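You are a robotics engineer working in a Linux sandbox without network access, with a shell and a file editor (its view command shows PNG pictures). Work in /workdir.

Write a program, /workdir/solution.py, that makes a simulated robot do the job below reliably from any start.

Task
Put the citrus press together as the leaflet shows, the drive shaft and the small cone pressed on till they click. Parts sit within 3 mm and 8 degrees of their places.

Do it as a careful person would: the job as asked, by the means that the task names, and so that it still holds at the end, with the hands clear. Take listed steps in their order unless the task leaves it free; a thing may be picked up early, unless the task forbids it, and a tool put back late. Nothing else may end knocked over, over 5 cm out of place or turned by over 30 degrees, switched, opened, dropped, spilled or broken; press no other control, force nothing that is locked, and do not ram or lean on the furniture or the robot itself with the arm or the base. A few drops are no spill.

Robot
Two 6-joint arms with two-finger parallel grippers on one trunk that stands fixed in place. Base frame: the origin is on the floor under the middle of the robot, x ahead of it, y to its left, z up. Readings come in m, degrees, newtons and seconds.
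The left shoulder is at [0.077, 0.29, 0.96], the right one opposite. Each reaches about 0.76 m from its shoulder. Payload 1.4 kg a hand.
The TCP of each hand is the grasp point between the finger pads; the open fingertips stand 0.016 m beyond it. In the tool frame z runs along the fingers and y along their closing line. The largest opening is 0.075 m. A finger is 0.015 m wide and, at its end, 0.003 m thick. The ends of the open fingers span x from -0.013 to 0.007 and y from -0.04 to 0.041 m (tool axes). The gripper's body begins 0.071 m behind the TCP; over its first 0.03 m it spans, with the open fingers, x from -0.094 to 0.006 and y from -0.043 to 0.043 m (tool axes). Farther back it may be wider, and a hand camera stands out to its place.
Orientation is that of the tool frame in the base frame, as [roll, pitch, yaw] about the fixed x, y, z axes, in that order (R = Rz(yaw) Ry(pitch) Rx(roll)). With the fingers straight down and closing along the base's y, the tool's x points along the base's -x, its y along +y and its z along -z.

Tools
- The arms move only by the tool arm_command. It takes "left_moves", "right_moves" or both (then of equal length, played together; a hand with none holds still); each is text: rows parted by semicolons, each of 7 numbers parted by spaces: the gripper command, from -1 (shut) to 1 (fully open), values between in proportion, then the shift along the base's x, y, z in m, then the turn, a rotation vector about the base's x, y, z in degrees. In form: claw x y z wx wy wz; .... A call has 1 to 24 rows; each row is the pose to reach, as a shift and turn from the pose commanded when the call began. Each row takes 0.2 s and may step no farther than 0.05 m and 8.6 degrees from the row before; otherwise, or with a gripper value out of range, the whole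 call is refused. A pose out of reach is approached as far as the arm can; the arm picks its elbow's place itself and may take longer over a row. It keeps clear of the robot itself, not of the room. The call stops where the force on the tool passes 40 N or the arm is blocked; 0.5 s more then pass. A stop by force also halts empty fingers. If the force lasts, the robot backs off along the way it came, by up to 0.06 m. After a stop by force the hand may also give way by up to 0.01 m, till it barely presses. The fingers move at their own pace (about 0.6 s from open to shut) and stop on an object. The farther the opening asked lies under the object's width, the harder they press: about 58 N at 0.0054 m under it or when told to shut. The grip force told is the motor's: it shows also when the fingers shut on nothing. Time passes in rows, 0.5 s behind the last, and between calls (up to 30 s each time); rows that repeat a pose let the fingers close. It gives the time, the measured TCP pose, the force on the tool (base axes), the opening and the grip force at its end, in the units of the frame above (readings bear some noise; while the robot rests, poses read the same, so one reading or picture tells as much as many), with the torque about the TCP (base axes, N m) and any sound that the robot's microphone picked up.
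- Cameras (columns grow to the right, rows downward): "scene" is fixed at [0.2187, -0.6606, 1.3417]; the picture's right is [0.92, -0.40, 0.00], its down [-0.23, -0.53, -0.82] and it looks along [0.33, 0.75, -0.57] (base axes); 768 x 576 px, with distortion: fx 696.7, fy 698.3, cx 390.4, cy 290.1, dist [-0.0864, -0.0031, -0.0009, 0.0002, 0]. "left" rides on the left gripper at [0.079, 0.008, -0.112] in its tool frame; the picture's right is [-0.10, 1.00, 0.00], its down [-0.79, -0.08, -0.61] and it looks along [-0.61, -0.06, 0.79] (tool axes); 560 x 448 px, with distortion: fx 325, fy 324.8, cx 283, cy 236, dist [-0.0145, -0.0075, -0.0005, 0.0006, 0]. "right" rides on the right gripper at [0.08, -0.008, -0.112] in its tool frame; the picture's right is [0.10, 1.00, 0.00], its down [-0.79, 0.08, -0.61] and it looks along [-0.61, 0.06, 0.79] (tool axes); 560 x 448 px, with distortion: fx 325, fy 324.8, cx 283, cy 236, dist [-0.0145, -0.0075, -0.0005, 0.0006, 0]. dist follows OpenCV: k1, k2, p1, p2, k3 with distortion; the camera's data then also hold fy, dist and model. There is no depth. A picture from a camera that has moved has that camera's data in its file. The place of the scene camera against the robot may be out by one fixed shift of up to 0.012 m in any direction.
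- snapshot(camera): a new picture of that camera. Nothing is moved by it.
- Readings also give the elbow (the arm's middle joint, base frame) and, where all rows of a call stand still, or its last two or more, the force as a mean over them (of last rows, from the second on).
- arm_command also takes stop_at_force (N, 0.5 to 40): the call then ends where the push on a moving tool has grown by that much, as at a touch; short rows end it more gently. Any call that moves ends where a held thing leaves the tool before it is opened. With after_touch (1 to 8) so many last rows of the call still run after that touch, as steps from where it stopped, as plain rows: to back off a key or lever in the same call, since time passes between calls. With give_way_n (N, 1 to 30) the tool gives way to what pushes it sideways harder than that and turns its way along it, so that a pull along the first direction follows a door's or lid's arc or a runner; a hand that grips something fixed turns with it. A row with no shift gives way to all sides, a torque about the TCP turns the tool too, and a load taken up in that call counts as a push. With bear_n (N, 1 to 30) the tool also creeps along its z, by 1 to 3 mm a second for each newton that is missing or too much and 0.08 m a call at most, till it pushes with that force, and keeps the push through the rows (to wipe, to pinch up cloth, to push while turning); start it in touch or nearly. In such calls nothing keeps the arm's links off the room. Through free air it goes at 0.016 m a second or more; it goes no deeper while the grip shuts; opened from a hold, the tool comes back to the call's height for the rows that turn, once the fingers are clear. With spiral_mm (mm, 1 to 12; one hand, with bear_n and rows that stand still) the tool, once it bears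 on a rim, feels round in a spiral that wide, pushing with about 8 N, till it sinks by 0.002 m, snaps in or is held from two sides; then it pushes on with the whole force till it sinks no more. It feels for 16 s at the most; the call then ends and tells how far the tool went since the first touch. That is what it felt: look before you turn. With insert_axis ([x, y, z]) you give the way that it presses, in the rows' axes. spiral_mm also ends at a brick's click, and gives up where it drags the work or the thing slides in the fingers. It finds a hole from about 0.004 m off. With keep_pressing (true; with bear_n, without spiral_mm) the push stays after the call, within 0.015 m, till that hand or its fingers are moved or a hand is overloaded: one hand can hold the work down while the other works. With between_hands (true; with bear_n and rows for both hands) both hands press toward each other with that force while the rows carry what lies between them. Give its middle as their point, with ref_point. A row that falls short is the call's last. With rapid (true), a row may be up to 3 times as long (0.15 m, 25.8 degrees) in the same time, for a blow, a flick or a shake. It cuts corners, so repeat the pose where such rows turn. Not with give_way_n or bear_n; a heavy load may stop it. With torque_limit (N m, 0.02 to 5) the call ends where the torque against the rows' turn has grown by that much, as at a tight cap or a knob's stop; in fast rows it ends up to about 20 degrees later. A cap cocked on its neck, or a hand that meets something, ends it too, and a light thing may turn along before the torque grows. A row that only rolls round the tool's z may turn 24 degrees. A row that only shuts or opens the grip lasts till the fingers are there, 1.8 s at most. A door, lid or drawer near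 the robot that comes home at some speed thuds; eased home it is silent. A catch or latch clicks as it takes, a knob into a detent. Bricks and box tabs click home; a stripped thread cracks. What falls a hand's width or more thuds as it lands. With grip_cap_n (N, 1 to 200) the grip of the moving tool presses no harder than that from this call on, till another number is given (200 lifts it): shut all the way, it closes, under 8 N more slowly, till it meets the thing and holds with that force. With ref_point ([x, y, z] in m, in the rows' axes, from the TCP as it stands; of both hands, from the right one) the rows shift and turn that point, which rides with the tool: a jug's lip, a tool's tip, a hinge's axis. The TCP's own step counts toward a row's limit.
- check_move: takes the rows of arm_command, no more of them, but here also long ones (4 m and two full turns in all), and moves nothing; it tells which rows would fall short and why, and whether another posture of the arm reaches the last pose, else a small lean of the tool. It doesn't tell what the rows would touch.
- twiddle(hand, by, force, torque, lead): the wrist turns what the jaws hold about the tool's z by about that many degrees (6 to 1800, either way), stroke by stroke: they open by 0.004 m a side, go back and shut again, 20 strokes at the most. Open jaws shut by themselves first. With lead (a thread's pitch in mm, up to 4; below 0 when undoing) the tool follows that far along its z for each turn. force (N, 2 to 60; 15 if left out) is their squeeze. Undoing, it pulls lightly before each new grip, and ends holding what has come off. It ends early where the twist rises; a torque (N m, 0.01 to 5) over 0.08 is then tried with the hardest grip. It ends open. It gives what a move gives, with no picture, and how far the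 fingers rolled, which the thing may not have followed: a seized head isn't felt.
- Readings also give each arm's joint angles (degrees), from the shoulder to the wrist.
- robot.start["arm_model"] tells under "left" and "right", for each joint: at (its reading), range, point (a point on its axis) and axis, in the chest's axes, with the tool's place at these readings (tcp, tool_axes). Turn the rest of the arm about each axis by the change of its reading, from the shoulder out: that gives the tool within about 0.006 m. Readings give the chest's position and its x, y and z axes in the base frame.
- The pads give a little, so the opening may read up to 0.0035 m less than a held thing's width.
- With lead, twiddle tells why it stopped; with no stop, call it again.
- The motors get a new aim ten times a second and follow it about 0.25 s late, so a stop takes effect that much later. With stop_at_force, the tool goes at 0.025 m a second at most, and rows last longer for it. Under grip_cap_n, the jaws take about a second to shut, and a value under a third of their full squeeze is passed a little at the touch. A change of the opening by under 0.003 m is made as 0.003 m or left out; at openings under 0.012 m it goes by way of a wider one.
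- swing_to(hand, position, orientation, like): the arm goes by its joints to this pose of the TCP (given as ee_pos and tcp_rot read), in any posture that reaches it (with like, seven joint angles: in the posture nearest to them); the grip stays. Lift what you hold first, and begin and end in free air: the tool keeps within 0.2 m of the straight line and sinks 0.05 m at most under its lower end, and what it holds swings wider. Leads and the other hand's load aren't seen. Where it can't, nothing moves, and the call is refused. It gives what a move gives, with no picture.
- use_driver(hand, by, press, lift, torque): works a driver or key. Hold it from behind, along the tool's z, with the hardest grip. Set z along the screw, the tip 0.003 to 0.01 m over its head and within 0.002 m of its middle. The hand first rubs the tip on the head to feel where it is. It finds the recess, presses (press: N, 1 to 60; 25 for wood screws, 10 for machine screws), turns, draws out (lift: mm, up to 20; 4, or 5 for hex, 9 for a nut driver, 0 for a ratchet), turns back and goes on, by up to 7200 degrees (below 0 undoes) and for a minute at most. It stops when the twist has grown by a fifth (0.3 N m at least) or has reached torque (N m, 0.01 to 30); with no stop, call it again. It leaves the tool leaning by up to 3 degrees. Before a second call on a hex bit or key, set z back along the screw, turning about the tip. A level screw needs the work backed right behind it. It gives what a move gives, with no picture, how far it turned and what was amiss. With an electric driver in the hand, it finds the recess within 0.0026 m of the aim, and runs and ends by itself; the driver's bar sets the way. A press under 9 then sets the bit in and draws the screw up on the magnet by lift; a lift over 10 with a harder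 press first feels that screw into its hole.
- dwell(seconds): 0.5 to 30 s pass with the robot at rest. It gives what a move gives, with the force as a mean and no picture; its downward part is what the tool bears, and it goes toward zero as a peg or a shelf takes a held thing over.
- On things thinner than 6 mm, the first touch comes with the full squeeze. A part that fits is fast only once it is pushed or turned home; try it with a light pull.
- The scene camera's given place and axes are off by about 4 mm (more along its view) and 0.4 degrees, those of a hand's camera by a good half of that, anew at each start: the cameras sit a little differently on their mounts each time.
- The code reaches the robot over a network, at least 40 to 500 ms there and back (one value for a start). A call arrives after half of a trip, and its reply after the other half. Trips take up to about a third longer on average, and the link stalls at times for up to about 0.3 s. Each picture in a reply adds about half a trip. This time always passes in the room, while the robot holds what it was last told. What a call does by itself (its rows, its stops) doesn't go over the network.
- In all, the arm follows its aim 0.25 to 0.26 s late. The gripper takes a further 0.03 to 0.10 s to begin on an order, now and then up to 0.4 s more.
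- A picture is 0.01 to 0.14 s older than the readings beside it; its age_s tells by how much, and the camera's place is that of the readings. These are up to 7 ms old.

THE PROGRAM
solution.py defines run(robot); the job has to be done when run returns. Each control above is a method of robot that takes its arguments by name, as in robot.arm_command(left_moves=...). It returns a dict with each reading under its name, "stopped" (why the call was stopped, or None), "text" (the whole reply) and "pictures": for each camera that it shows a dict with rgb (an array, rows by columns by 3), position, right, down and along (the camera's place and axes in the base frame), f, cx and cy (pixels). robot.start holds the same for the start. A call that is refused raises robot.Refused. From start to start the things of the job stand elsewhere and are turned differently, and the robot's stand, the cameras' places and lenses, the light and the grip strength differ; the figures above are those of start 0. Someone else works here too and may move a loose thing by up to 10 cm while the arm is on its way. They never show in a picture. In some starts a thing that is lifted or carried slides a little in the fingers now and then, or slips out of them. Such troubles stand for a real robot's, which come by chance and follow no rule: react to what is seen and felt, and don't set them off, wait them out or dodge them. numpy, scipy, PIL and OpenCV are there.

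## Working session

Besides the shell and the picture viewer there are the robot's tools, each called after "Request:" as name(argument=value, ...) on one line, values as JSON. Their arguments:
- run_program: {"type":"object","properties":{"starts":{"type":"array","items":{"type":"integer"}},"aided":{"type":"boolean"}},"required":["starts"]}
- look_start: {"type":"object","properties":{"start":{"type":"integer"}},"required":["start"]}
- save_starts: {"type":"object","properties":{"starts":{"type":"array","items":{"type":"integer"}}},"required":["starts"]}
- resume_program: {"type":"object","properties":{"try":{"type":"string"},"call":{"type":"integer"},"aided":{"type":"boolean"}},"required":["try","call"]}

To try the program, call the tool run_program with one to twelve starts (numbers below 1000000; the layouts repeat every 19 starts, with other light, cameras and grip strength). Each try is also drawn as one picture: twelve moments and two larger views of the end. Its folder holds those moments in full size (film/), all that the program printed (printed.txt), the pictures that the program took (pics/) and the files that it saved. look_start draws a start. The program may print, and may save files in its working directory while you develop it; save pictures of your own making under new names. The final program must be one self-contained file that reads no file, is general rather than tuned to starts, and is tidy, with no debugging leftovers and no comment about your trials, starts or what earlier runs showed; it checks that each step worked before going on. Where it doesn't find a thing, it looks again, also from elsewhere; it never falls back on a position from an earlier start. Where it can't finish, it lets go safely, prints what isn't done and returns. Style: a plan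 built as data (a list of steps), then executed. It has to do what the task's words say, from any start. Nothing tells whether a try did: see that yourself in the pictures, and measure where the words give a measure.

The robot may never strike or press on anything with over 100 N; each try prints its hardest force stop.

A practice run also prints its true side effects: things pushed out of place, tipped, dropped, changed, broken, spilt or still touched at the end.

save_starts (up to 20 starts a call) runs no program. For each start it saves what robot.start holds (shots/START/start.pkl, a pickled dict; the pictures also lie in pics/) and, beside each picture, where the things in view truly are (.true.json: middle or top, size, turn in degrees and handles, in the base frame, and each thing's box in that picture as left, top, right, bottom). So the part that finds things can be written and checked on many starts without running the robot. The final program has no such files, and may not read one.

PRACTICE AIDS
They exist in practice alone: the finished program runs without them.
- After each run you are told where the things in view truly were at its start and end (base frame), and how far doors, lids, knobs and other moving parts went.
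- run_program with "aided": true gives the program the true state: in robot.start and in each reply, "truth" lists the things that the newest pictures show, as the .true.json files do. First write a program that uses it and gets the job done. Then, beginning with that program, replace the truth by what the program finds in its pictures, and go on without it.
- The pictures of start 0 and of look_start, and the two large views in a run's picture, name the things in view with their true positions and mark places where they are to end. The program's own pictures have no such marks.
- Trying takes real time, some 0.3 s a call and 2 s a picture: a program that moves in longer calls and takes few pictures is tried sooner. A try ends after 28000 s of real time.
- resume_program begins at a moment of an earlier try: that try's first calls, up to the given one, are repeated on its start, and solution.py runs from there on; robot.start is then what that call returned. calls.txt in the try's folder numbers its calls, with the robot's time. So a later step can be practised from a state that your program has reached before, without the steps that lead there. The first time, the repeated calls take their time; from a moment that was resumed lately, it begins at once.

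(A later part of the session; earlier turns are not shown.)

View /workdir/runs/015_start26/film.png

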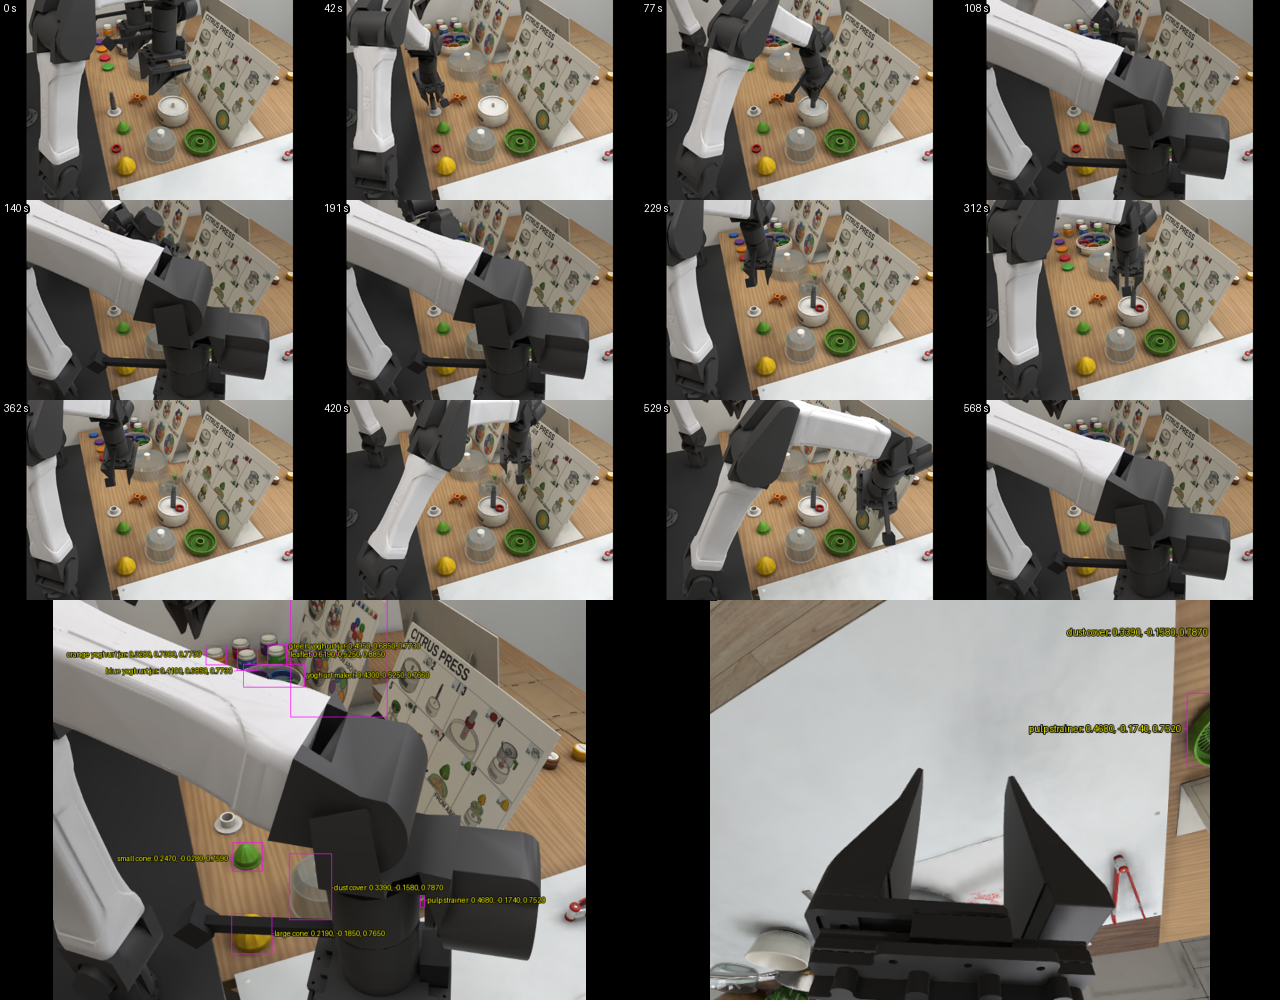

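```bash
cd /workdir; cat dev/sv.py; python dev/sv.py 015_start26 "seal ring" 3 420 11 12 13 14 15 16; sed -n 1,200p runs/015_start27/printed.txt | cut -c1-200 | head -70
```

```text
"""sv.py run around|- cols size view... : overlays of logged views (prefix b = belief before, r = raw)"""
from dv import *
run,around,cols,size=sys.argv[1:5]; V=views(run); ims=[]; lab=[]
for a in sys.argv[5:]:
    i,c,d,x,y=V[int(a.lstrip('br'))]; b=x if a[0]=='b' else y
    ims.append(draw(View(c,d),b,['-'] if a[0]=='r' else None,around=None if around=='-' else around,size=int(size),zoom=float(size)/560 if around=='-' else None)); lab.append('v%s #%d'%(a,i))
mont(ims,'/workdir/tmp/a.png',int(cols),1,lab)
#0  v0 s 
#0   search s base (None, array([384.2, -71.1, 740. ]))
#0   search s strainer (None, array([ 485.7, -219.2,  740. ]))
#0   search s large cone (None, array([235.1, -93.7, 740. ]))
#0   search s seal ring (None, array([191.7,  58.6, 740. ]))
#0   search s small cone (None, array([ 236.3, -214.3,  740. ]))
#0   search s wiper (None, array([324.4,  82.3, 740. ]))
#0   search s shaft holder (None, array([229.8, 128.1, 740. ]))
#0   search s drive shaft ('shaft holder', array([229.8, 127.8, 745. ]))
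#0   search s dust cover (None, array([ 341.9, -207.5,  740.1]))
#0  v1 l basb 0.67(16.6) strs 0.50(28.7) wipw 1.01(7.0) covd 0.91(23.0) hols 1.01(1.3) conl 0.98(13.9) shad 0.46(1.4) cons 1.11(22.0) rins 0.00(4.1)
#0   search l jug (None, array([491. ,  78. , 740.1]))
#0   search l yoghurt dome (None, array([447.9, 261. , 740. ]))
#0  v2 r basb 0.94(36.1) strs 1.02(26.1) covd 0.96(30.1) jugj 0.61(46.8) wipw 1.03(46.0) conl 0.00(38.4) cons 0.00(34.3) domy 0.63(59.0)
#3  v3 l basb 1.05(6.3) strs 1.03(8.8) covd 0.74(6.6) cons 0.95(5.8) conl 0.98(5.4) jugj 0.69(6.8)
#6  v4 r basb 1.02(1.2) strs 1.03(1.1) jugj 0.68(2.0) hols 1.04(1.2) wipw 0.92(1.5) rins 0.81(1.0) conl 1.02(1.2) domy 0.74(2.9) shad 1.03(1.2) covd 1.09(1.0)
#6   refit drive shaft 1.11
#6 SURVEY [ 174.7  536.6 -271.   152.1] basb in None: [382.1 -73.4 740. ] tilt 0.2 head -81.3 []
#6 PICK drive shaft left cost 3.4 yaw -51 lean 0 stop None
#9  v5 l hols 1.07(6.0) rins 0.92(6.3) shad 1.01(6.2) jugj 0.86(7.0) wipw 1.13(6.4) basb 0.85(7.3) conl 0.99(7.0) domy 0.78(6.8)
#12  v6 l hols 1.07(2.1) rins 0.90(2.1) shad 1.16(2.1) wipw 1.47(2.0) jugj 0.98(2.0)
#20   thread 34.99999999999999 True [ 0.9 36.4  0.2]
#22  v7 l hols 1.14(0.8) wipw 1.12(0.7) rins 0.96(0.4) shad 1.14(0.6) jugj 1.13(1.1) conl 0.96(0.8) domy 0.94(1.3)
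#22    in hand [ 0.5 -0.1 44.8] lean -0.4 w 16.6 f 57.4
#24  v8 l basb 1.12(3.9) strs 1.07(5.2) wipw 1.09(2.8) covd 0.84(4.3) shad 1.15(0.3) rins 0.88(2.4) conl 0.93(3.2) cons 0.00(3.8)
#24   refit base 1.11
#24    in hand [ 0.7 -0.1 44.7] lean -0.4 w 16.6 f 57.7
#26   thread 21 True [ 1.2 19.7  0.4]
#27  v9 l basb 1.12(0.7) strs 1.07(0.4) wipw 1.10(0.9) covd 0.85(0.7) shad 1.12(0.2) rins 0.88(1.1) hols 0.89(1.2)
#27   refit base 1.11
#27    in hand [ 0.7 -0.  44.5] lean -0.5 w 16.6 f 57.3
#28 l {} F [1.1, -1.4, -0.9] w 0.0166 56.4 ['left hand out of reach, approached as far as the arm can: row 9 (row 9: joint 6 at its end (1 is at the shoulder); short by 0.002 m and 4.0 degrees)']
#29 l {} F [-0.2, 0.4, -0.2] w 0.0166 56.6 ['left hand out of reach, approached as far as the arm can: row 2 (row 2: joint 6 at its end (1 is at the shoulder); short by 0.002 m and 6.0 degrees)']
#30 l {} F [1.0, -1.4, -0.4] w 0.0166 57.0 ['left hand out of reach, approached as far as the arm can: row 2 (row 2: joint 6 at its end (1 is at the shoulder); short by 0.002 m and 6.0 degrees)']
#31 l {} F [1.1, -1.0, -0.4] w 0.0166 56.5 ['left hand out of reach, approached as far as the arm can: row 2 (row 2: joint 6 at its end (1 is at the shoulder); short by 0.001 m and 6.0 degrees)']
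#32 l {} F [-0.1, 0.3, -0.2] w 0.0166 56.8 ['left hand out of reach, approached as far as the arm can: row 2 (row 2: joint 6 at its end (1 is at the shoulder); short by 0.002 m and 6.0 degrees)']
#33 l {} F [-0.1, 0.3, 0.0] w 0.0166 56.7 ['left hand out of reach, approached as far as the arm can: row 2 (row 2: joint 6 at its end (1 is at the shoulder); short by 0.002 m and 6.0 degrees)']
#34 l {} F [-0.6, 2.4, 1.0] w 0.0166 57.1 ['left hand out of reach, approached as far as the arm can: row 2 (row 2: joint 6 at its end (1 is at the shoulder); short by 0.002 m and 6.0 degrees)']
#35 l {} F [-3.9, 5.6, -1.4] w 0.0166 56.8 ['left hand out of reach, approached as far as the arm can: row 2 (row 2: joint 6 at its end (1 is at the shoulder); short by 0.002 m and 6.0 degrees)']
#36 l {} F [-3.2, 6.2, -1.5] w 0.0166 56.4 ['left hand out of reach, approached as far as the arm can: row 2 (row 2: joint 6 at its end (1 is at the shoulder); short by 0.002 m and 6.0 degrees)']
#37 l {} F [0.6, -0.7, -1.0] w 0.0166 57.0 ['left hand out of reach, approached as far as the arm can: row 2 (row 2: joint 6 at its end (1 is at the shoulder); short by 0.002 m and 6.0 degrees)']
#38 l {} F [0.4, -0.3, -0.8] w 0.0166 57.1 ['left hand out of reach, approached as far as the arm can: row 2 (row 2: joint 6 at its end (1 is at the shoulder); short by 0.002 m and 6.0 degrees)']
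#39 l {} F [3.2, -5.2, -0.6] w 0.0166 57.0 ['left hand out of reach, approached as far as the arm can: row 2 (row 2: joint 6 at its end (1 is at the shoulder); short by 0.002 m and 6.0 degrees)']
#40 l {} F [1.5, -1.3, 0.3] w 0.0166 56.6 ['left hand out of reach, approached as far as the arm can: row 1 (row 1: joint 6 at its end (1 is at the shoulder); short by 0.001 m and 3.0 degrees)']
#41 l {} F [0.5, -1.0, -0.7] w 0.0166 57.0 ['left hand out of reach, approached as far as the arm can: row 1 (row 1: joint 6 at its end (1 is at the shoulder); short by 0.001 m and 3.0 degrees)']
#42 l {} F [1.8, -3.2, -0.5] w 0.0166 57.0 ['left hand out of reach, approached as far as the arm can: row 1 (row 1: joint 6 at its end (1 is at the shoulder); short by 0.001 m and 3.0 degrees)']
#43 l {} F [-0.7, 0.1, -0.9] w 0.0166 57.5 ['left hand out of reach, approached as far as the arm can: row 2 (row 2: joint 6 at its end (1 is at the shoulder); short by 0.003 m and 6.0 degrees)']
#44 l {} F [5.1, -6.7, -0.7] w 0.0166 57.3 ['left hand out of reach, approached as far as the arm can: row 2 (row 2: joint 6 at its end (1 is at the shoulder); short by 0.002 m and 6.0 degrees)']
#46   thread 10 True [ 31.1  10.9 161.8]
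#47 l {} F [2.0, -2.9, -0.3] w 0.0166 57.0 ['left hand out of reach, approached as far as the arm can: row 7 (row 7: joint 4 at its end (1 is at the shoulder); short by 0.002 m and 3.0 degrees)']
#48 l {} F [-0.6, 1.0, 0.0] w 0.0166 57.6 ['left hand out of reach, approached as far as the arm can: row 5 (row 5: joint 4 at its end (1 is at the shoulder); short by 0.002 m and 3.0 degrees)']
#49   thread 3 True [ 31.3   2.5 152.4]
#50 l {} F [3.3, -0.8, 0.0] w 0.0166 57.1 ['left hand out of reach, approached as far as the arm can: row 6 (row 6: joint 4 at its end (1 is at the shoulder); short by 0.008 m and 2.0 degrees)']
#50   press 4 F None moved [-10.5 -11.8   2.9   1.   -2.2  11.9]
#51 l {} F [1.9, 3.1, -0.1] w 0.0166 56.5 ['left hand out of reach, approached as far as the arm can: row 1 (row 1: joint 4 at its end (1 is at the shoulder); short by 0.006 m and 2.0 degrees)']
drive shaft: it does not go home
#53  v10 l basb 1.08(4.4) strs 1.13(4.2) conl 1.00(4.0) shad 0.98(0.2) cons 0.95(4.9) covd 0.57(4.5)
#53    in hand [ 0.7 -0.1 44.7] lean -0.1 w 16.6 f 56.4
#54   STRAIN [16.8  9.3  7.3 -0.2 -2.5 -1.5]
#55  v11 l basb 1.06(2.2) strs 1.08(3.1) covd 0.95(2.4) shad 1.08(0.2) rins 0.88(2.6) wipw 1.08(2.3) conl 1.00(2.2)
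#55    in hand [ 0.7 -0.  44.5] lean -0.3 w 16.6 f 57.1
#58   thread 21 True [ 1.1 20.5  0.2]
#59  v12 l basb 1.10(1.3) strs 1.10(1.7) wipw 1.20(1.1) shad 1.10(0.0) covd 0.99(1.6) rins 0.90(0.9) conl 1.00(1.1) cons 0.00(1.5)
#59    in hand [ 0.7  0.  44.5] lean -0.3 w 16.6 f 56.7
#70   thread 10 False [ 0.5 11.8  0.2]
#71   WIGGLE [19.1 11.2  0.7  0.1 -2.9 -1.8]
#76   thread 3 True [3.4 4.7 0.7]
#77   press 4 F [0.03, 5.13, 2.49] moved [-4.4 -3.7 -4.   0.7  1.   2.2]
#78   press 10 F [2.68, 0.27, 8.74] moved [-5.4 -3.8 -5.1  1.   0.6  1.9]
#79 l {} F [-0.5, 1.7, 13.8] w 0.0166 57.0 ['heard: snap']
```

View /workdir/tmp/a.png

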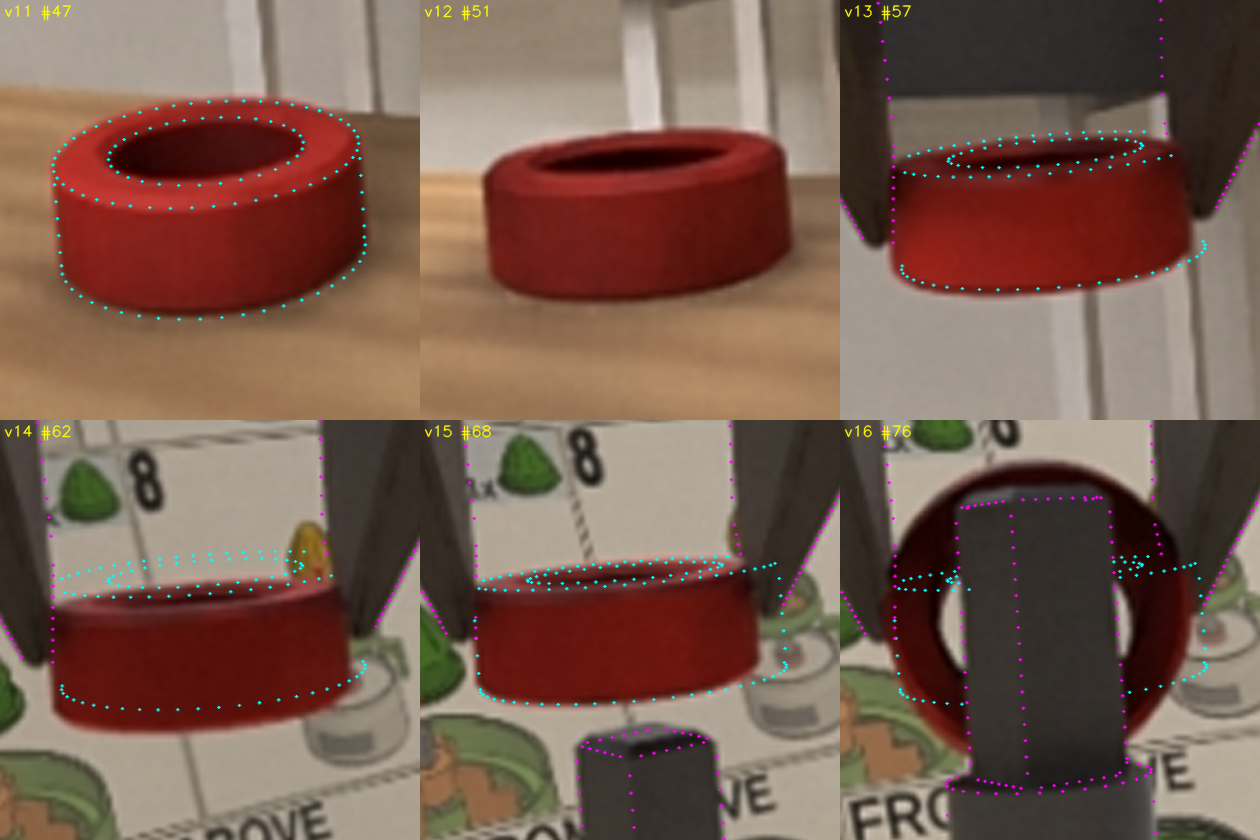

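```bash
cd /workdir; sed -n 70,200p runs/015_start27/printed.txt | cut -c1-200 | head -40; echo; grep -n "PICK\|DONE\|STRAIN\|WIGGLE\|heard\|: it\|: the\|reach" runs/015_start22/printed.txt | cut -c1-200; cat dev/mv.py; python dev/mv.py 015_start22 345 356; tail -30 runs/015_start22/calls.txt | cut -c1-150
```

```text
#79 l {} F [-0.5, 1.7, 13.8] w 0.0166 57.0 ['heard: snap']
#79   press 16 F [0.66, 2.06, 13.55] moved [-6.  -3.5 -7.3  1.   0.9  2.1]
#80   home [11.9  0.6  4.9]
#83  v13 l basb 0.55(3.7) strs 1.07(0.6) shad 0.71(4.4) covd 0.95(0.6) rins 0.94(0.5) wipw 1.07(0.5) cons 1.05(0.9) conl 0.98(0.7)
#83 DONE shad in base: [-0.1  0.8 49.9] tilt 2.9 head -86.2 t 145 real 263
#83 PICK seal ring left cost 6.8 yaw -30 lean 35 stop None
#86 l {} F [-0.5, 0.7, 0.6] w 0.0445 0.0 ["left hand out of reach, approached as far as the arm can: row 4 (row 4: the arm would meet the robot's body; short by 0.009 m and 1.0 degrees)"]
#86   STRAIN [ -0.2  32.3 -27.9   6.2   4.7  -1.7]
#87  v14 l hols 1.11(6.5) rins 0.89(6.9) wipw 1.15(7.2) cons 0.92(9.1)
#88 l {} F [0.3, -0.1, 1.1] w 0.0445 0.1 ["left hand out of reach, approached as far as the arm can: row 1 (row 1: the arm would meet the robot's body; short by 0.008 m and 1.0 degrees)"]
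#89 l {} F [-0.3, -0.4, 1.1] w 0.0445 0.1 ["left hand out of reach, approached as far as the arm can: row 1 (row 1: the arm would meet the robot's body; short by 0.009 m and 1.0 degrees)"]
#90 l {} F [-0.1, -1.0, -0.2] w 0.0445 0.1 ["left hand out of reach, approached as far as the arm can: row 1 (row 1: the arm would meet the robot's body; short by 0.009 m and 1.0 degrees)"]
#91 l {} F [-0.2, 0.0, 0.7] w 0.0445 0.0 ["left hand out of reach, approached as far as the arm can: row 1 (row 1: the arm would meet the robot's body; short by 0.009 m and 1.0 degrees)"]
#92 l {} F [0.6, -0.7, -0.1] w 0.0445 0.2 ["left hand out of reach, approached as far as the arm can: row 1 (row 1: the arm would meet the robot's body; short by 0.009 m and 1.0 degrees)"]
#93 l {} F [-0.5, -1.1, 0.0] w 0.0445 0.1 ["left hand out of reach, approached as far as the arm can: row 1 (row 1: the arm would meet the robot's body; short by 0.009 m and 1.0 degrees)"]
#94  v15 l hols 1.12(0.2) rins 1.00(0.1) wipw 1.13(0.2) cons 1.04(0.1)
#95 l {} F [-0.1, 0.2, 0.8] w 0.0445 0.1 ["left hand out of reach, approached as far as the arm can: row 1 (row 1: the arm would meet the robot's body; short by 0.01 m and 1.0 degrees)"]
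#96 l {} F [-0.1, -0.4, 0.4] w 0.0445 0.0 ["left hand out of reach, approached as far as the arm can: row 1 (row 1: the arm would meet the robot's body; short by 0.01 m and 1.0 degrees)"]
#97 l {} F [0.6, 0.3, 1.0] w 0.0445 0.2 ["left hand out of reach, approached as far as the arm can: row 1 (row 1: the arm would meet the robot's body; short by 0.01 m and 1.0 degrees)"]
#98 l {} F [0.0, 0.2, 0.0] w 0.0445 0.0 ["left hand out of reach, approached as far as the arm can: row 1 (row 1: the arm would meet the robot's body; short by 0.01 m and 1.0 degrees)"]
#101  v16 l hols 1.17(0.5) wipw 1.19(0.4)
#101   refit seal ring 0.05
#101    in hand [-14.5   2.2  79.7] lean -27.3 w 27.5 f 0.1
seal ring: a move was refused: row 1 steps farther than a row can; nothing moved
seal ring: a move was refused: row 1 steps farther than a row can; nothing moved
seal ring: a move was refused: row 1 steps farther than a row can; nothing moved
seal ring: a move was refused: row 1 steps farther than a row can; nothing moved
seal ring: a move was refused: row 1 steps farther than a row can; nothing moved
seal ring: a move was refused: row 1 steps farther than a row can; nothing moved
seal ring: a move was refused: row 1 steps farther than a row can; nothing moved
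#101 FAILED rins in base: [140.3 180.7  42.9] tilt 0.2 head -99.0 t 173 real 298
Not done: seal ring, jug, strainer, wiper, small cone, large cone, dust cover

19:#6 PICK drive shaft left cost 1.9 yaw -35 lean 29 stop None
34:#41 l {} F [1.2, -0.8, 14.3] w 0.017 51.1 ['heard: snap']
38:#45 DONE shad in base: [ 0.4  0.3 49.5] tilt 0.2 head 88.3 t 96 real 157
39:#45 PICK seal ring right cost 2.8 yaw 44 lean 36 stop None
58:#98 DONE rins in base: [ 0.3 -0.2 48.8] tilt 0.3 head 60.1 t 182 real 287
59:#98 PICK jug left cost 5.1 yaw -9 lean 22 stop (array([398.,  18.]), -60)
69:#121 PICK jug right cost 1.4 yaw 45 lean 29 stop None
87:#168 DONE jugj in base: [-0.6  1.2 50. ] tilt 0.6 head -1.7 t 312 real 489
88:#168 PICK strainer right cost 1.6 yaw 29 lean 22 stop None
107:#212 DONE strs in base: [-0.3 -0.5 95.3] tilt 0.4 head 74.9 t 371 real 593
108:#212 PICK wiper left cost 2.0 yaw -36 lean 29 stop None
123:#245 DONE wipw in base: [  0.2   0.1 100.9] tilt 0.5 head 90.3 t 425 real 683
124:#245 PICK small cone right cost 1.8 yaw 29 lean 22 stop None
143:#275 r {} F [-1.5, -0.6, 19.8] w 0.0409 50.7 ['heard: snap']
147:#279 DONE cons in base: [ -0.    0.3 128.6] tilt 1.3 head 90.3 t 492 real 817
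148:#279 PICK large cone right cost 1.4 yaw 30 lean 22 stop None
163:#312 DONE conl in base: [  0.6  -0.4 132.2] tilt 1.1 head 75.2 t 542 real 905
164:#312 PICK dust cover right cost 2.0 yaw 15 lean 36 stop None
167:#321 r {} F [-0.1, 0.2, -2.7] w 0.0 39.7 ['stopped in row 5 (right hand): the held thing left the tool; the commanded pose is now the measured one']
168:dust cover: stopped in row 5 (right hand): the held thing left the tool; the commanded pose is now the measured one
171:dust cover: it slipped out of the fingers
174:#329 PICK dust cover left cost 2.4 yaw -44 lean 43 stop None
176:dust cover: it does not look as it should
183:#339 PICK dust cover right cost 2.4 yaw 45 lean 36 stop None
188:#353 r {} F [0.2, -0.5, -1.7] w 0.0 39.4 ['heard: thud', 'stopped in row 5 (right hand): the held thing left the tool; the commanded pose is now the measured one']
189:dust cover: stopped in row 5 (right hand): the held thing left the tool; the commanded pose is now the measured one
192:dust cover: it slipped out of the fingers
193:#355 r {} F [0.9, 0.3, -0.3] w 0.0 39.0 ['heard: thud']
202:#364 PICK dust cover left cost 2.4 yaw -35 lean 43 stop None
204:dust cover: it does not look as it should
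213:#375 DONE covd in base: [  0.2  -1.2 109.3] tilt 2.8 head 0.0 t 695 real 1093
"""mv.py run from to: commanded vs achieved moves"""
from dv import *
np.set_printoptions(precision=1, suppress=True, linewidth=200, formatter={'float':lambda x:'%5.1f'%x})
L=load(sys.argv[1]); last=L[0][2]
for i,(n,kw,o) in enumerate(L):
    if n!='arm_command': continue
    h='left' if 'left_moves' in kw else 'right'
    if int(sys.argv[2])<=i<=int(sys.argv[3]):
        r=np.array(kw[h+'_moves'].split(';')[-1].split(),float); A,B=read_pose(last,h),read_pose(o,h)
        Rz=turn(Z,-bearing(h,A[:3,3]))[:3,:3]; qa,qb=joints_for(h,A),joints_for(h,B)
        qc=joints_for(h,pose(A[:3,3]+r[1:4],r[4:]*DEG)@pose(rotvec=rotvec(A)))
        print(i,h[0],'cmd',Rz@r[1:4]*1000,'got',Rz@(B[:3,3]-A[:3,3])*1000,'dq cmd',(qc-qa)*10,'got',(qb-qa)*10,'F',Rz@o[h+'_wrist_force'],o.get('heard',''))
    last=o
345 r cmd [  0.3   1.3  -7.4] got [ -1.3   0.8  -8.5] dq cmd [  2.1  13.2   2.8 -12.9   0.1  -0.3] got [  1.2  13.5   4.2 -11.2   0.4   0.3] F [ -3.8   1.5   0.4] 
346 r cmd [  1.6   1.0   1.1] got [  0.9   1.0   0.0] dq cmd [  1.7  -0.3  -1.4  -1.7  -0.3  -0.7] got [  0.5   1.4  -1.0  -1.4  -2.9  -1.8] F [ -1.1  -0.4   0.5] 
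347 r cmd [  0.7   0.2   1.1] got [  2.6   0.4   1.3] dq cmd [  1.5  -1.7  -0.3  -0.3   2.6   1.2] got [  1.9  -1.1   0.7  -7.3   2.6   1.7] F [ -0.8  -0.3  -0.4] 
348 r cmd [ -1.9   0.4   0.1] got [ -2.4   0.2  -1.0] dq cmd [  0.5  -1.0  -1.3   7.7   0.0  -0.5] got [  1.1   0.2  -0.7   7.2   2.6   0.3] F [ -3.5  -0.7  -1.1] 
349 r cmd [  0.0   0.0   0.0] got [  0.2   0.2   0.4] dq cmd [  0.0   0.0   0.0   0.0   0.0  -0.0] got [  0.5   0.3  -2.1   2.9   0.1  -0.7] F [ -0.8   0.6   0.3] 
350 r cmd [  0.1  -0.0  45.0] got [ -4.3   0.6  40.3] dq cmd [ -0.0 -58.4 -50.4 108.8  -0.0  -0.0] got [  0.2 -56.4 -44.0 109.3  -0.3   0.7] F [ -0.0  -0.9  -1.7] 
352 r cmd [ -4.3   0.0 149.4] got [ -1.4  -0.3 149.0] dq cmd [  0.2 -66.8 -282.2 358.8   1.6   0.2] got [  0.3 -61.1 -287.0 357.3   1.9  -0.9] F [ -0.1  -0.4  -2.2] 
353 r cmd [144.2  35.8  -1.6] got [ 78.9  12.8  15.1] dq cmd [ 86.8 339.8 -449.9  80.7 165.8 245.0] got [ 43.2 170.2 -235.6  42.5  80.5 122.1] F [ -0.1  -0.5  -1.7] thud
355 r cmd [-348.3 -223.2 -66.5] got [-346.6 -224.3 -66.7] dq cmd [-648.8 -253.5 395.9  75.2  57.0   2.4] got [-647.2 -248.7 392.1  75.2  56.9   6.9] F [  0.9  -0.2  -0.3] thud
356 l cmd [-125.8 -359.0 -37.4] got [-125.9 -357.4 -36.7] dq cmd [693.7 232.8 -166.6 -126.7 -111.5 -224.5] got [693.8 231.2 -166.4 -123.3 -109.3 -223.7] F [  0.5   1.4  -1.1] 
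347 616.5 s arm_command
348 617.6 s arm_command
349 619.7 s arm_command
350 621.7 s arm_command
351 621.9 s snapshot
352 625.3 s arm_command
353 627.3 s arm_command
354 627.5 s snapshot
355 632.5 s arm_command
356 636.7 s arm_command
357 636.9 s snapshot
358 643.5 s arm_command
359 648.0 s arm_command
360 648.2 s snapshot
361 650.9 s snapshot
362 657.0 s arm_command
363 661.8 s arm_command
364 662.0 s snapshot
365 667.1 s arm_command
366 667.4 s snapshot
367 670.1 s arm_command
368 670.4 s snapshot
369 676.9 s arm_command
370 681.3 s arm_command
371 681.5 s snapshot
372 684.3 s snapshot
373 690.4 s arm_command
374 695.2 s arm_command
375 695.5 s snapshot
376 701.9 s arm_command
```

View /workdir/runs/015_start22/film.png

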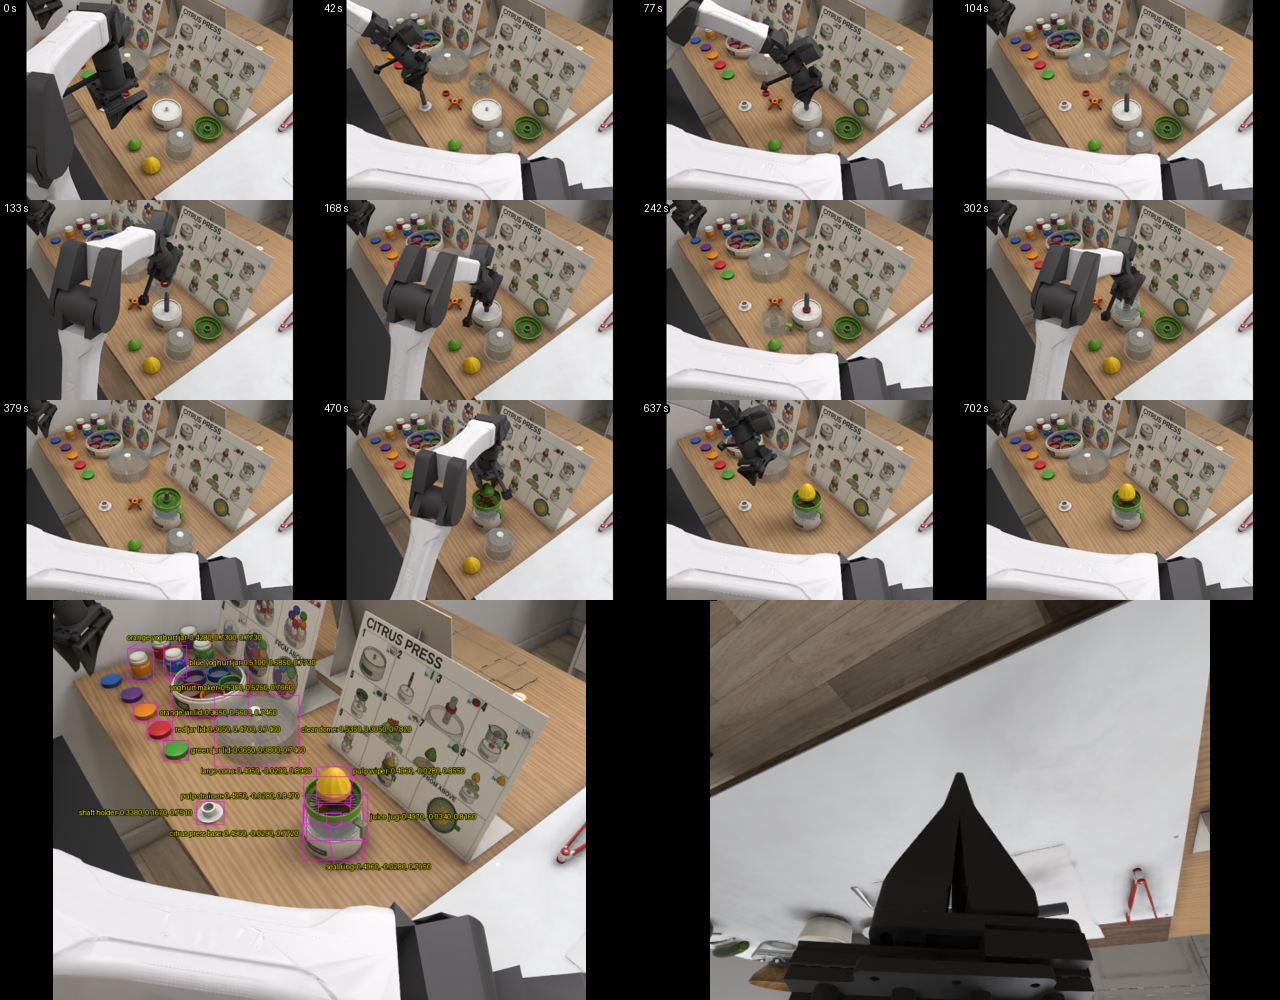

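```bash
cd /workdir; for r in 22 24 31 37; do echo == $r; grep "PICK\|in hand\|refit\|left the\|WIGGLE\|STRAIN\|reach\|^[a-z]" runs/015_start$r/printed.txt | cut -c1-130; done
```

```text
== 22
#0   refit drive shaft 1.14
#6 PICK drive shaft left cost 1.9 yaw -35 lean 29 stop None
#24    in hand [19.2 -0.1 41.6] lean 30.1 w 17.0 f 50.7
#26    in hand [19.2 -0.1 41.9] lean 30.3 w 17.0 f 51.2
#28    in hand [19.1 -0.1 42.1] lean 30.4 w 17.0 f 50.4
#45 PICK seal ring right cost 2.8 yaw 44 lean 36 stop None
#59    in hand [ 7.8  0.2 17.1] lean 35.8 w 28.1 f 0.6
#63    in hand [ 7.9  0.2 17.1] lean 35.8 w 28.1 f 0.6
#67    in hand [ 7.9  0.2 17.1] lean 35.8 w 28.1 f 0.5
#78    in hand [ 7.9  0.2 17.1] lean 35.8 w 28.5 f 2.7
#98 PICK jug left cost 5.1 yaw -9 lean 22 stop (array([398.,  18.]), -60)
#108    in hand [13.8  0.  38.9] lean 21.7 w 36.6 f 50.9
#113    in hand [14.   0.1 39.6] lean 21.6 w 36.6 f 50.7
#121 PICK jug right cost 1.4 yaw 45 lean 29 stop None
#125   refit jug 1.19
#136   refit wiper 0.00
#136    in hand [16.7  0.  39.6] lean 28.4 w 36.1 f 50.6
#139    in hand [16.8  0.1 39.5] lean 28.4 w 36.1 f 50.8
#152    in hand [16.7  0.  39.5] lean 28.5 w 36.1 f 51.1
#168 PICK strainer right cost 1.6 yaw 29 lean 22 stop None
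#181    in hand [ 7.2  0.  22.4] lean 21.8 w 26.0 f 50.9
#185    in hand [ 7.1  0.  22.4] lean 21.9 w 26.0 f 51.1
#189    in hand [ 7.1  0.  22.4] lean 21.9 w 26.0 f 51.0
#198    in hand [ 7.1  0.  22.5] lean 21.9 w 26.0 f 50.7
#212 PICK wiper left cost 2.0 yaw -36 lean 29 stop None
#226    in hand [11.8 -0.  32.5] lean 28.9 w 23.0 f 51.0
#229    in hand [11.9 -0.  32.4] lean 29.0 w 23.0 f 50.8
#233    in hand [12.  -0.1 32.3] lean 29.1 w 23.0 f 50.5
#245 PICK small cone right cost 1.8 yaw 29 lean 22 stop None
#255    in hand [ 5.3  0.1 21.2] lean 21.4 w 40.9 f 51.5
#257    in hand [ 5.1  0.2 21.4] lean 21.8 w 40.9 f 51.4
#262    in hand [ 5.3  0.2 21.4] lean 21.7 w 40.9 f 50.7
#265    in hand [ 5.4  0.1 21.2] lean 21.7 w 40.9 f 51.0
#279 PICK large cone right cost 1.4 yaw 30 lean 22 stop None
#289    in hand [ 4.7  0.1 18.7] lean 21.0 w 56.6 f 50.4
#292    in hand [ 4.6  0.1 18.8] lean 20.7 w 56.6 f 50.6
#298    in hand [ 4.7  0.1 19. ] lean 21.1 w 56.6 f 50.5
#312 PICK dust cover right cost 2.0 yaw 15 lean 36 stop None
#321 r {} F [-0.1, 0.2, -2.7] w 0.0 39.7 ['stopped in row 5 (right hand): the held thing left the tool; the commanded pose is now 
dust cover: stopped in row 5 (right hand): the held thing left the tool; the commanded pose is now the measured one
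#324   refit dust cover 0.14
dust cover: it slipped out of the fingers
#329 PICK dust cover left cost 2.4 yaw -44 lean 43 stop None
dust cover: it does not look as it should
#339 PICK dust cover right cost 2.4 yaw 45 lean 36 stop None
#351    in hand [52.9 -0.1 82. ] lean 35.9 w 20.5 f 50.6
#353 r {} F [0.2, -0.5, -1.7] w 0.0 39.4 ['heard: thud', 'stopped in row 5 (right hand): the held thing left the tool; the command
dust cover: stopped in row 5 (right hand): the held thing left the tool; the commanded pose is now the measured one
#354   refit dust cover 0.19
dust cover: it slipped out of the fingers
#364 PICK dust cover left cost 2.4 yaw -35 lean 43 stop None
dust cover: it does not look as it should
== 24
#6 PICK drive shaft right cost 2.0 yaw 85 lean 22 stop None
#23    in hand [15.5  0.1 42.5] lean 22.0 w 16.8 f 58.4
#25    in hand [15.3  0.1 42.4] lean 22.0 w 17.0 f 59.4
#27    in hand [15.3  0.1 42.4] lean 22.1 w 17.0 f 59.1
#42 PICK seal ring left cost 3.3 yaw -59 lean 43 stop None
#55    in hand [ 6.4 -0.1 18.4] lean 43.1 w 28.0 f 1.0
#58    in hand [ 6.4 -0.1 18.4] lean 43.1 w 28.0 f 1.6
#61    in hand [ 6.4 -0.1 18.4] lean 43.1 w 28.0 f 0.8
#67 l {} F [0.3, 0.1, 0.3] w 0.0276 55.5 ['stopped in row 2 (left hand): the held thing left the tool; the commanded pose is now t
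seal ring: stopped in row 2 (left hand): the held thing left the tool; the commanded pose is now the measured one
#70    in hand [ 6.8  0.3 18.2] lean 44.0 w 27.6 f 54.9
#72    in hand [ 7.1  0.5 17.7] lean 44.3 w 27.6 f 55.2
#76    in hand [ 7.2  0.6 17.5] lean 44.1 w 27.6 f 54.8
#84    in hand [ 7.2  0.5 17.4] lean 43.7 w 27.6 f 55.1
#92   WIGGLE [ -3.1  -0.4 -13.4   0.8   1.   -0. ]
#96    in hand [ 7.3  0.5 17.3] lean 44.2 w 27.6 f 55.3
#123 PICK jug left cost 4.8 yaw -18 lean 22 stop (array([ 298., -164.]), 15)
#135    in hand [15.   0.1 41. ] lean 22.1 w 35.8 f 59.3
#139    in hand [15.   0.1 40.8] lean 22.1 w 35.8 f 58.9
#147 PICK jug right cost 2.1 yaw 120 lean 22 stop None
#152   refit jug 1.25
#159    in hand [14.3  0.1 41.2] lean 21.7 w 35.8 f 59.0
#162    in hand [14.3  0.1 41.1] lean 21.6 w 35.8 f 58.9
#173    in hand [14.2  0.1 41.1] lean 21.6 w 35.6 f 58.7
#183 PICK strainer right cost 1.5 yaw 14 lean 22 stop None
#193    in hand [ 7.8 -0.1 22.9] lean 22.4 w 25.0 f 59.2
#196    in hand [ 7.8 -0.  22.8] lean 22.5 w 25.0 f 58.8
#198    in hand [ 7.8 -0.1 22.8] lean 22.5 w 25.0 f 58.7
#208    in hand [ 7.9 -0.1 22.7] lean 22.5 w 25.0 f 59.0
#224 PICK wiper right cost 2.0 yaw 62 lean 22 stop None
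#234    in hand [ 9.8 -0.  33.1] lean 22.0 w 22.6 f 58.8
#237    in hand [ 9.8 -0.  33. ] lean 22.0 w 22.6 f 59.3
#241    in hand [ 9.8 -0.  33. ] lean 22.1 w 22.6 f 59.0
#254 PICK small cone right cost 1.5 yaw 60 lean 22 stop None
small cone: the fingers missed it
#269 PICK small cone right cost 1.9 yaw 90 lean 22 stop None
#281    in hand [ 4.3  0.  22.4] lean 21.6 w 40.0 f 59.0
#283    in hand [ 4.2  0.1 22.6] lean 22.1 w 40.0 f 59.2
#288    in hand [ 4.3  0.  22.5] lean 22.4 w 40.0 f 59.1
#291    in hand [ 4.3 -0.  22.4] lean 22.2 w 40.0 f 58.8
#304 PICK large cone right cost 1.5 yaw 29 lean 29 stop None
#317    in hand [ 5.  -0.1 18.9] lean 27.7 w 56.6 f 59.3
#320    in hand [ 4.9  0.1 18.9] lean 27.5 w 56.6 f 59.2
#326    in hand [ 5.   0.1 18.9] lean 27.6 w 56.6 f 59.2
#342 PICK dust cover right cost 1.8 yaw 14 lean 29 stop None
#352    in hand [45.5  0.  87. ] lean 29.3 w 20.2 f 59.1
#355    in hand [45.4 -0.  87. ] lean 29.2 w 20.2 f 58.7
#366    in hand [45.5 -0.  87.1] lean 29.3 w 20.2 f 59.5
== 31
#0   refit base 0.84
#0   refit base 0.92
#3   refit base 1.16
#6 PICK drive shaft left cost 1.8 yaw -18 lean 29 stop None
#24    in hand [19.7 -0.1 41.3] lean 29.1 w 16.9 f 51.8
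#26    in hand [19.7 -0.1 41.5] lean 29.1 w 16.9 f 52.1
#28    in hand [19.7 -0.1 41.4] lean 29.2 w 16.9 f 51.6
#47 PICK seal ring right cost 2.9 yaw 29 lean 36 stop None
#61    in hand [ 7.5  0.1 18.3] lean 36.0 w 28.1 f 0.4
#64    in hand [ 7.5  0.1 18.3] lean 36.0 w 28.1 f 1.3
#69    in hand [ 7.5  0.1 18.3] lean 36.0 w 28.1 f 0.8
#78    in hand [ 6.1  0.1 19.7] lean 35.0 w 28.1 f 51.2
#87   WIGGLE [-3.9 -2.3  2.5 -0.4  0.3  0.2]
#89 r {} F [0.0, -0.2, -0.6] w 0.0281 50.5 ['stopped in row 4 (right hand): the held thing left the tool; the commanded pose is no
seal ring: stopped in row 4 (right hand): the held thing left the tool; the commanded pose is now the measured one
#92    in hand [ 5.1  0.1 21.1] lean 34.1 w 28.1 f 51.0
#94    in hand [ 4.7  0.2 21.8] lean 33.9 w 28.1 f 50.4
#97    in hand [ 4.6  0.3 22.1] lean 34.0 w 28.1 f 51.2
#107    in hand [ 4.5  0.3 22.2] lean 32.8 w 28.1 f 50.5
#123    in hand [ 4.3  0.3 22.3] lean 31.7 w 28.1 f 49.8
seal ring: it does not go home
#126    in hand [ 3.9  0.3 22.6] lean 31.4 w 28.1 f 50.6
#128    in hand [ 3.8  0.4 22.9] lean 31.5 w 28.1 f 50.5
#130    in hand [ 3.8  0.4 22.9] lean 31.4 w 28.1 f 50.0
#143    in hand [ 4.   0.5 22.6] lean 30.9 w 28.1 f 50.4
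#158    in hand [ 3.9  0.4 22.5] lean 30.1 w 27.8 f 49.9
seal ring: it does not go home
#161    in hand [ 3.5  0.4 23. ] lean 29.9 w 27.8 f 49.5
#163    in hand [ 3.3  0.4 23.3] lean 29.7 w 27.8 f 49.5
#165    in hand [ 3.4  0.4 23.3] lean 29.6 w 27.8 f 49.1
#176    in hand [ 3.7  0.4 22.7] lean 29.5 w 27.8 f 49.6
#193    in hand [ 3.7  0.4 22.6] lean 29.1 w 27.8 f 48.8
seal ring: it does not go home
#196    in hand [ 3.3  0.4 23.1] lean 28.3 w 27.8 f 48.8
#199    in hand [ 3.   0.5 23.5] lean 28.2 w 27.8 f 48.8
seal ring: it needs another grip
#210 PICK seal ring left cost 2.8 yaw -59 lean 36 stop None
#224    in hand [ 7.9 -0.2 17. ] lean 35.9 w 28.1 f 1.7
#227    in hand [ 7.9 -0.2 17. ] lean 35.9 w 28.1 f 0.8
#231    in hand [ 7.9 -0.2 17. ] lean 35.9 w 28.1 f 1.1
#241    in hand [ 7.7 -0.4 16.6] lean 36.9 w 29.4 f 8.3
#260 PICK jug left cost 6.7 yaw -39 lean 29 stop (array([452., 100.]), 150)
#274    in hand [19.3  0.1 40.1] lean 28.9 w 36.4 f 52.2
#278    in hand [19.3 -0.  40.2] lean 28.9 w 36.4 f 52.3
#285 PICK jug left cost 2.3 yaw -59 lean 29 stop None
#298    in hand [17.5 -0.2 38.8] lean 28.7 w 36.4 f 51.6
#302    in hand [17.5 -0.2 38.8] lean 28.6 w 36.4 f 52.0
#312    in hand [17.4 -0.3 38.9] lean 28.6 w 36.4 f 52.2
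#320 PICK strainer right cost 3.2 yaw -30 lean 36 stop None
#334    in hand [ 7.9 -0.  20.4] lean 36.0 w 25.5 f 52.1
#338    in hand [ 7.9  0.  20.5] lean 36.1 w 25.5 f 52.2
#342    in hand [ 8.   0.  20.4] lean 36.1 w 25.5 f 52.3
#350    in hand [ 7.9  0.  20.5] lean 36.1 w 25.5 f 51.5
#361 PICK wiper left cost 3.0 yaw 37 lean 29 stop None
#374    in hand [12.1 -0.1 32.5] lean 28.7 w 22.9 f 52.0
#378    in hand [12.1 -0.1 32.6] lean 29.1 w 22.9 f 52.1
#383    in hand [12.2 -0.  32.4] lean 29.2 w 22.9 f 52.1
#398 PICK small cone left cost 2.3 yaw -29 lean 36 stop None
#410    in hand [ 8.  -0.  20.3] lean 35.7 w 40.6 f 51.9
#412    in hand [ 8.  -0.2 20.4] lean 36.1 w 40.6 f 52.4
#417    in hand [ 7.9 -0.1 20.5] lean 35.8 w 40.6 f 51.6
#423    in hand [ 7.9 -0.  20.5] lean 35.7 w 40.6 f 51.7
#441 PICK large cone right cost 2.0 yaw 44 lean 36 stop None
#455    in hand [ 7.4 -0.1 18.5] lean 35.1 w 56.4 f 51.6
#458    in hand [ 7.2  0.1 18.7] lean 34.8 w 56.4 f 52.6
#462    in hand [ 7.4  0.  18.6] lean 35.2 w 56.4 f 51.8
#476 PICK dust cover left cost 2.4 yaw -45 lean 43 stop None
#493    in hand [62.3 -0.5 74.4] lean 43.4 w 20.3 f 52.0
#497    in hand [62.3 -0.4 74.4] lean 43.4 w 20.3 f 52.1
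#507    in hand [62.3 -0.3 74.4] lean 43.4 w 20.3 f 52.3
== 37
#6 PICK drive shaft right cost 1.8 yaw 84 lean 22 stop None
#23    in hand [16.1  0.  43.3] lean 21.8 w 16.8 f 58.5
#26    in hand [15.8  0.1 43.1] lean 21.8 w 16.8 f 59.2
#29    in hand [15.8  0.1 43. ] lean 22.0 w 16.8 f 59.0
#45 PICK seal ring left cost 3.4 yaw -89 lean 36 stop None
#59    in hand [ 6.9  0.2 16.7] lean 36.2 w 28.0 f 0.8
#62    in hand [ 7.   0.2 16.7] lean 36.2 w 28.0 f 0.8
#65    in hand [ 7.   0.2 16.7] lean 36.2 w 28.0 f 0.5
#76    in hand [ 6.9 -0.  17.2] lean 37.8 w 29.2 f 7.7
#95 PICK jug left cost 3.7 yaw 54 lean 36 stop None
#110    in hand [22.4 -0.  36.7] lean 36.0 w 36.4 f 59.2
#115    in hand [22.4  0.  36.8] lean 35.9 w 36.4 f 59.0
#129    in hand [22.4 -0.  36.6] lean 36.0 w 36.4 f 59.2
#142 PICK strainer right cost 1.7 yaw -15 lean 22 stop None
#154    in hand [ 7.5  0.  22.2] lean 22.0 w 24.8 f 59.4
#157    in hand [ 7.5  0.  22.1] lean 22.0 w 24.8 f 58.9
#161    in hand [ 7.5 -0.  22. ] lean 22.0 w 24.8 f 59.0
#171    in hand [ 7.5  0.  22.1] lean 22.0 w 24.8 f 59.1
#183 PICK wiper left cost 1.8 yaw -40 lean 29 stop None
#194    in hand [11.8 -0.  32.4] lean 28.9 w 22.8 f 59.0
#197    in hand [11.9 -0.  32.3] lean 29.1 w 22.8 f 58.9
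#202    in hand [11.9 -0.1 32.2] lean 29.1 w 22.8 f 58.7
#217 PICK small cone right cost 2.0 yaw 74 lean 22 stop None
#229    in hand [ 6.2  0.3 20.9] lean 20.9 w 40.0 f 58.8
#231    in hand [ 6.1  0.3 21. ] lean 21.3 w 40.0 f 58.9
#236    in hand [ 6.   0.3 21. ] lean 21.2 w 40.0 f 59.2
#238    in hand [ 6.1  0.2 20.9] lean 21.2 w 40.0 f 59.1
#252 PICK large cone left cost 2.0 yaw -89 lean 29 stop None
#269    in hand [ 5.1 -0.1 19.4] lean 28.2 w 56.0 f 58.6
#272    in hand [ 5.2 -0.1 19.3] lean 28.1 w 56.0 f 59.3
#279    in hand [ 5.3 -0.2 19.2] lean 28.2 w 56.0 f 59.1
#291 PICK dust cover right cost 1.5 yaw 15 lean 22 stop None
#304    in hand [32.4  0.1 91.6] lean 21.6 w 20.4 f 59.0
#307    in hand [32.4  0.1 91.7] lean 21.6 w 20.4 f 58.9
#316    in hand [32.5  0.  91.7] lean 21.6 w 20.4 f 58.7
```

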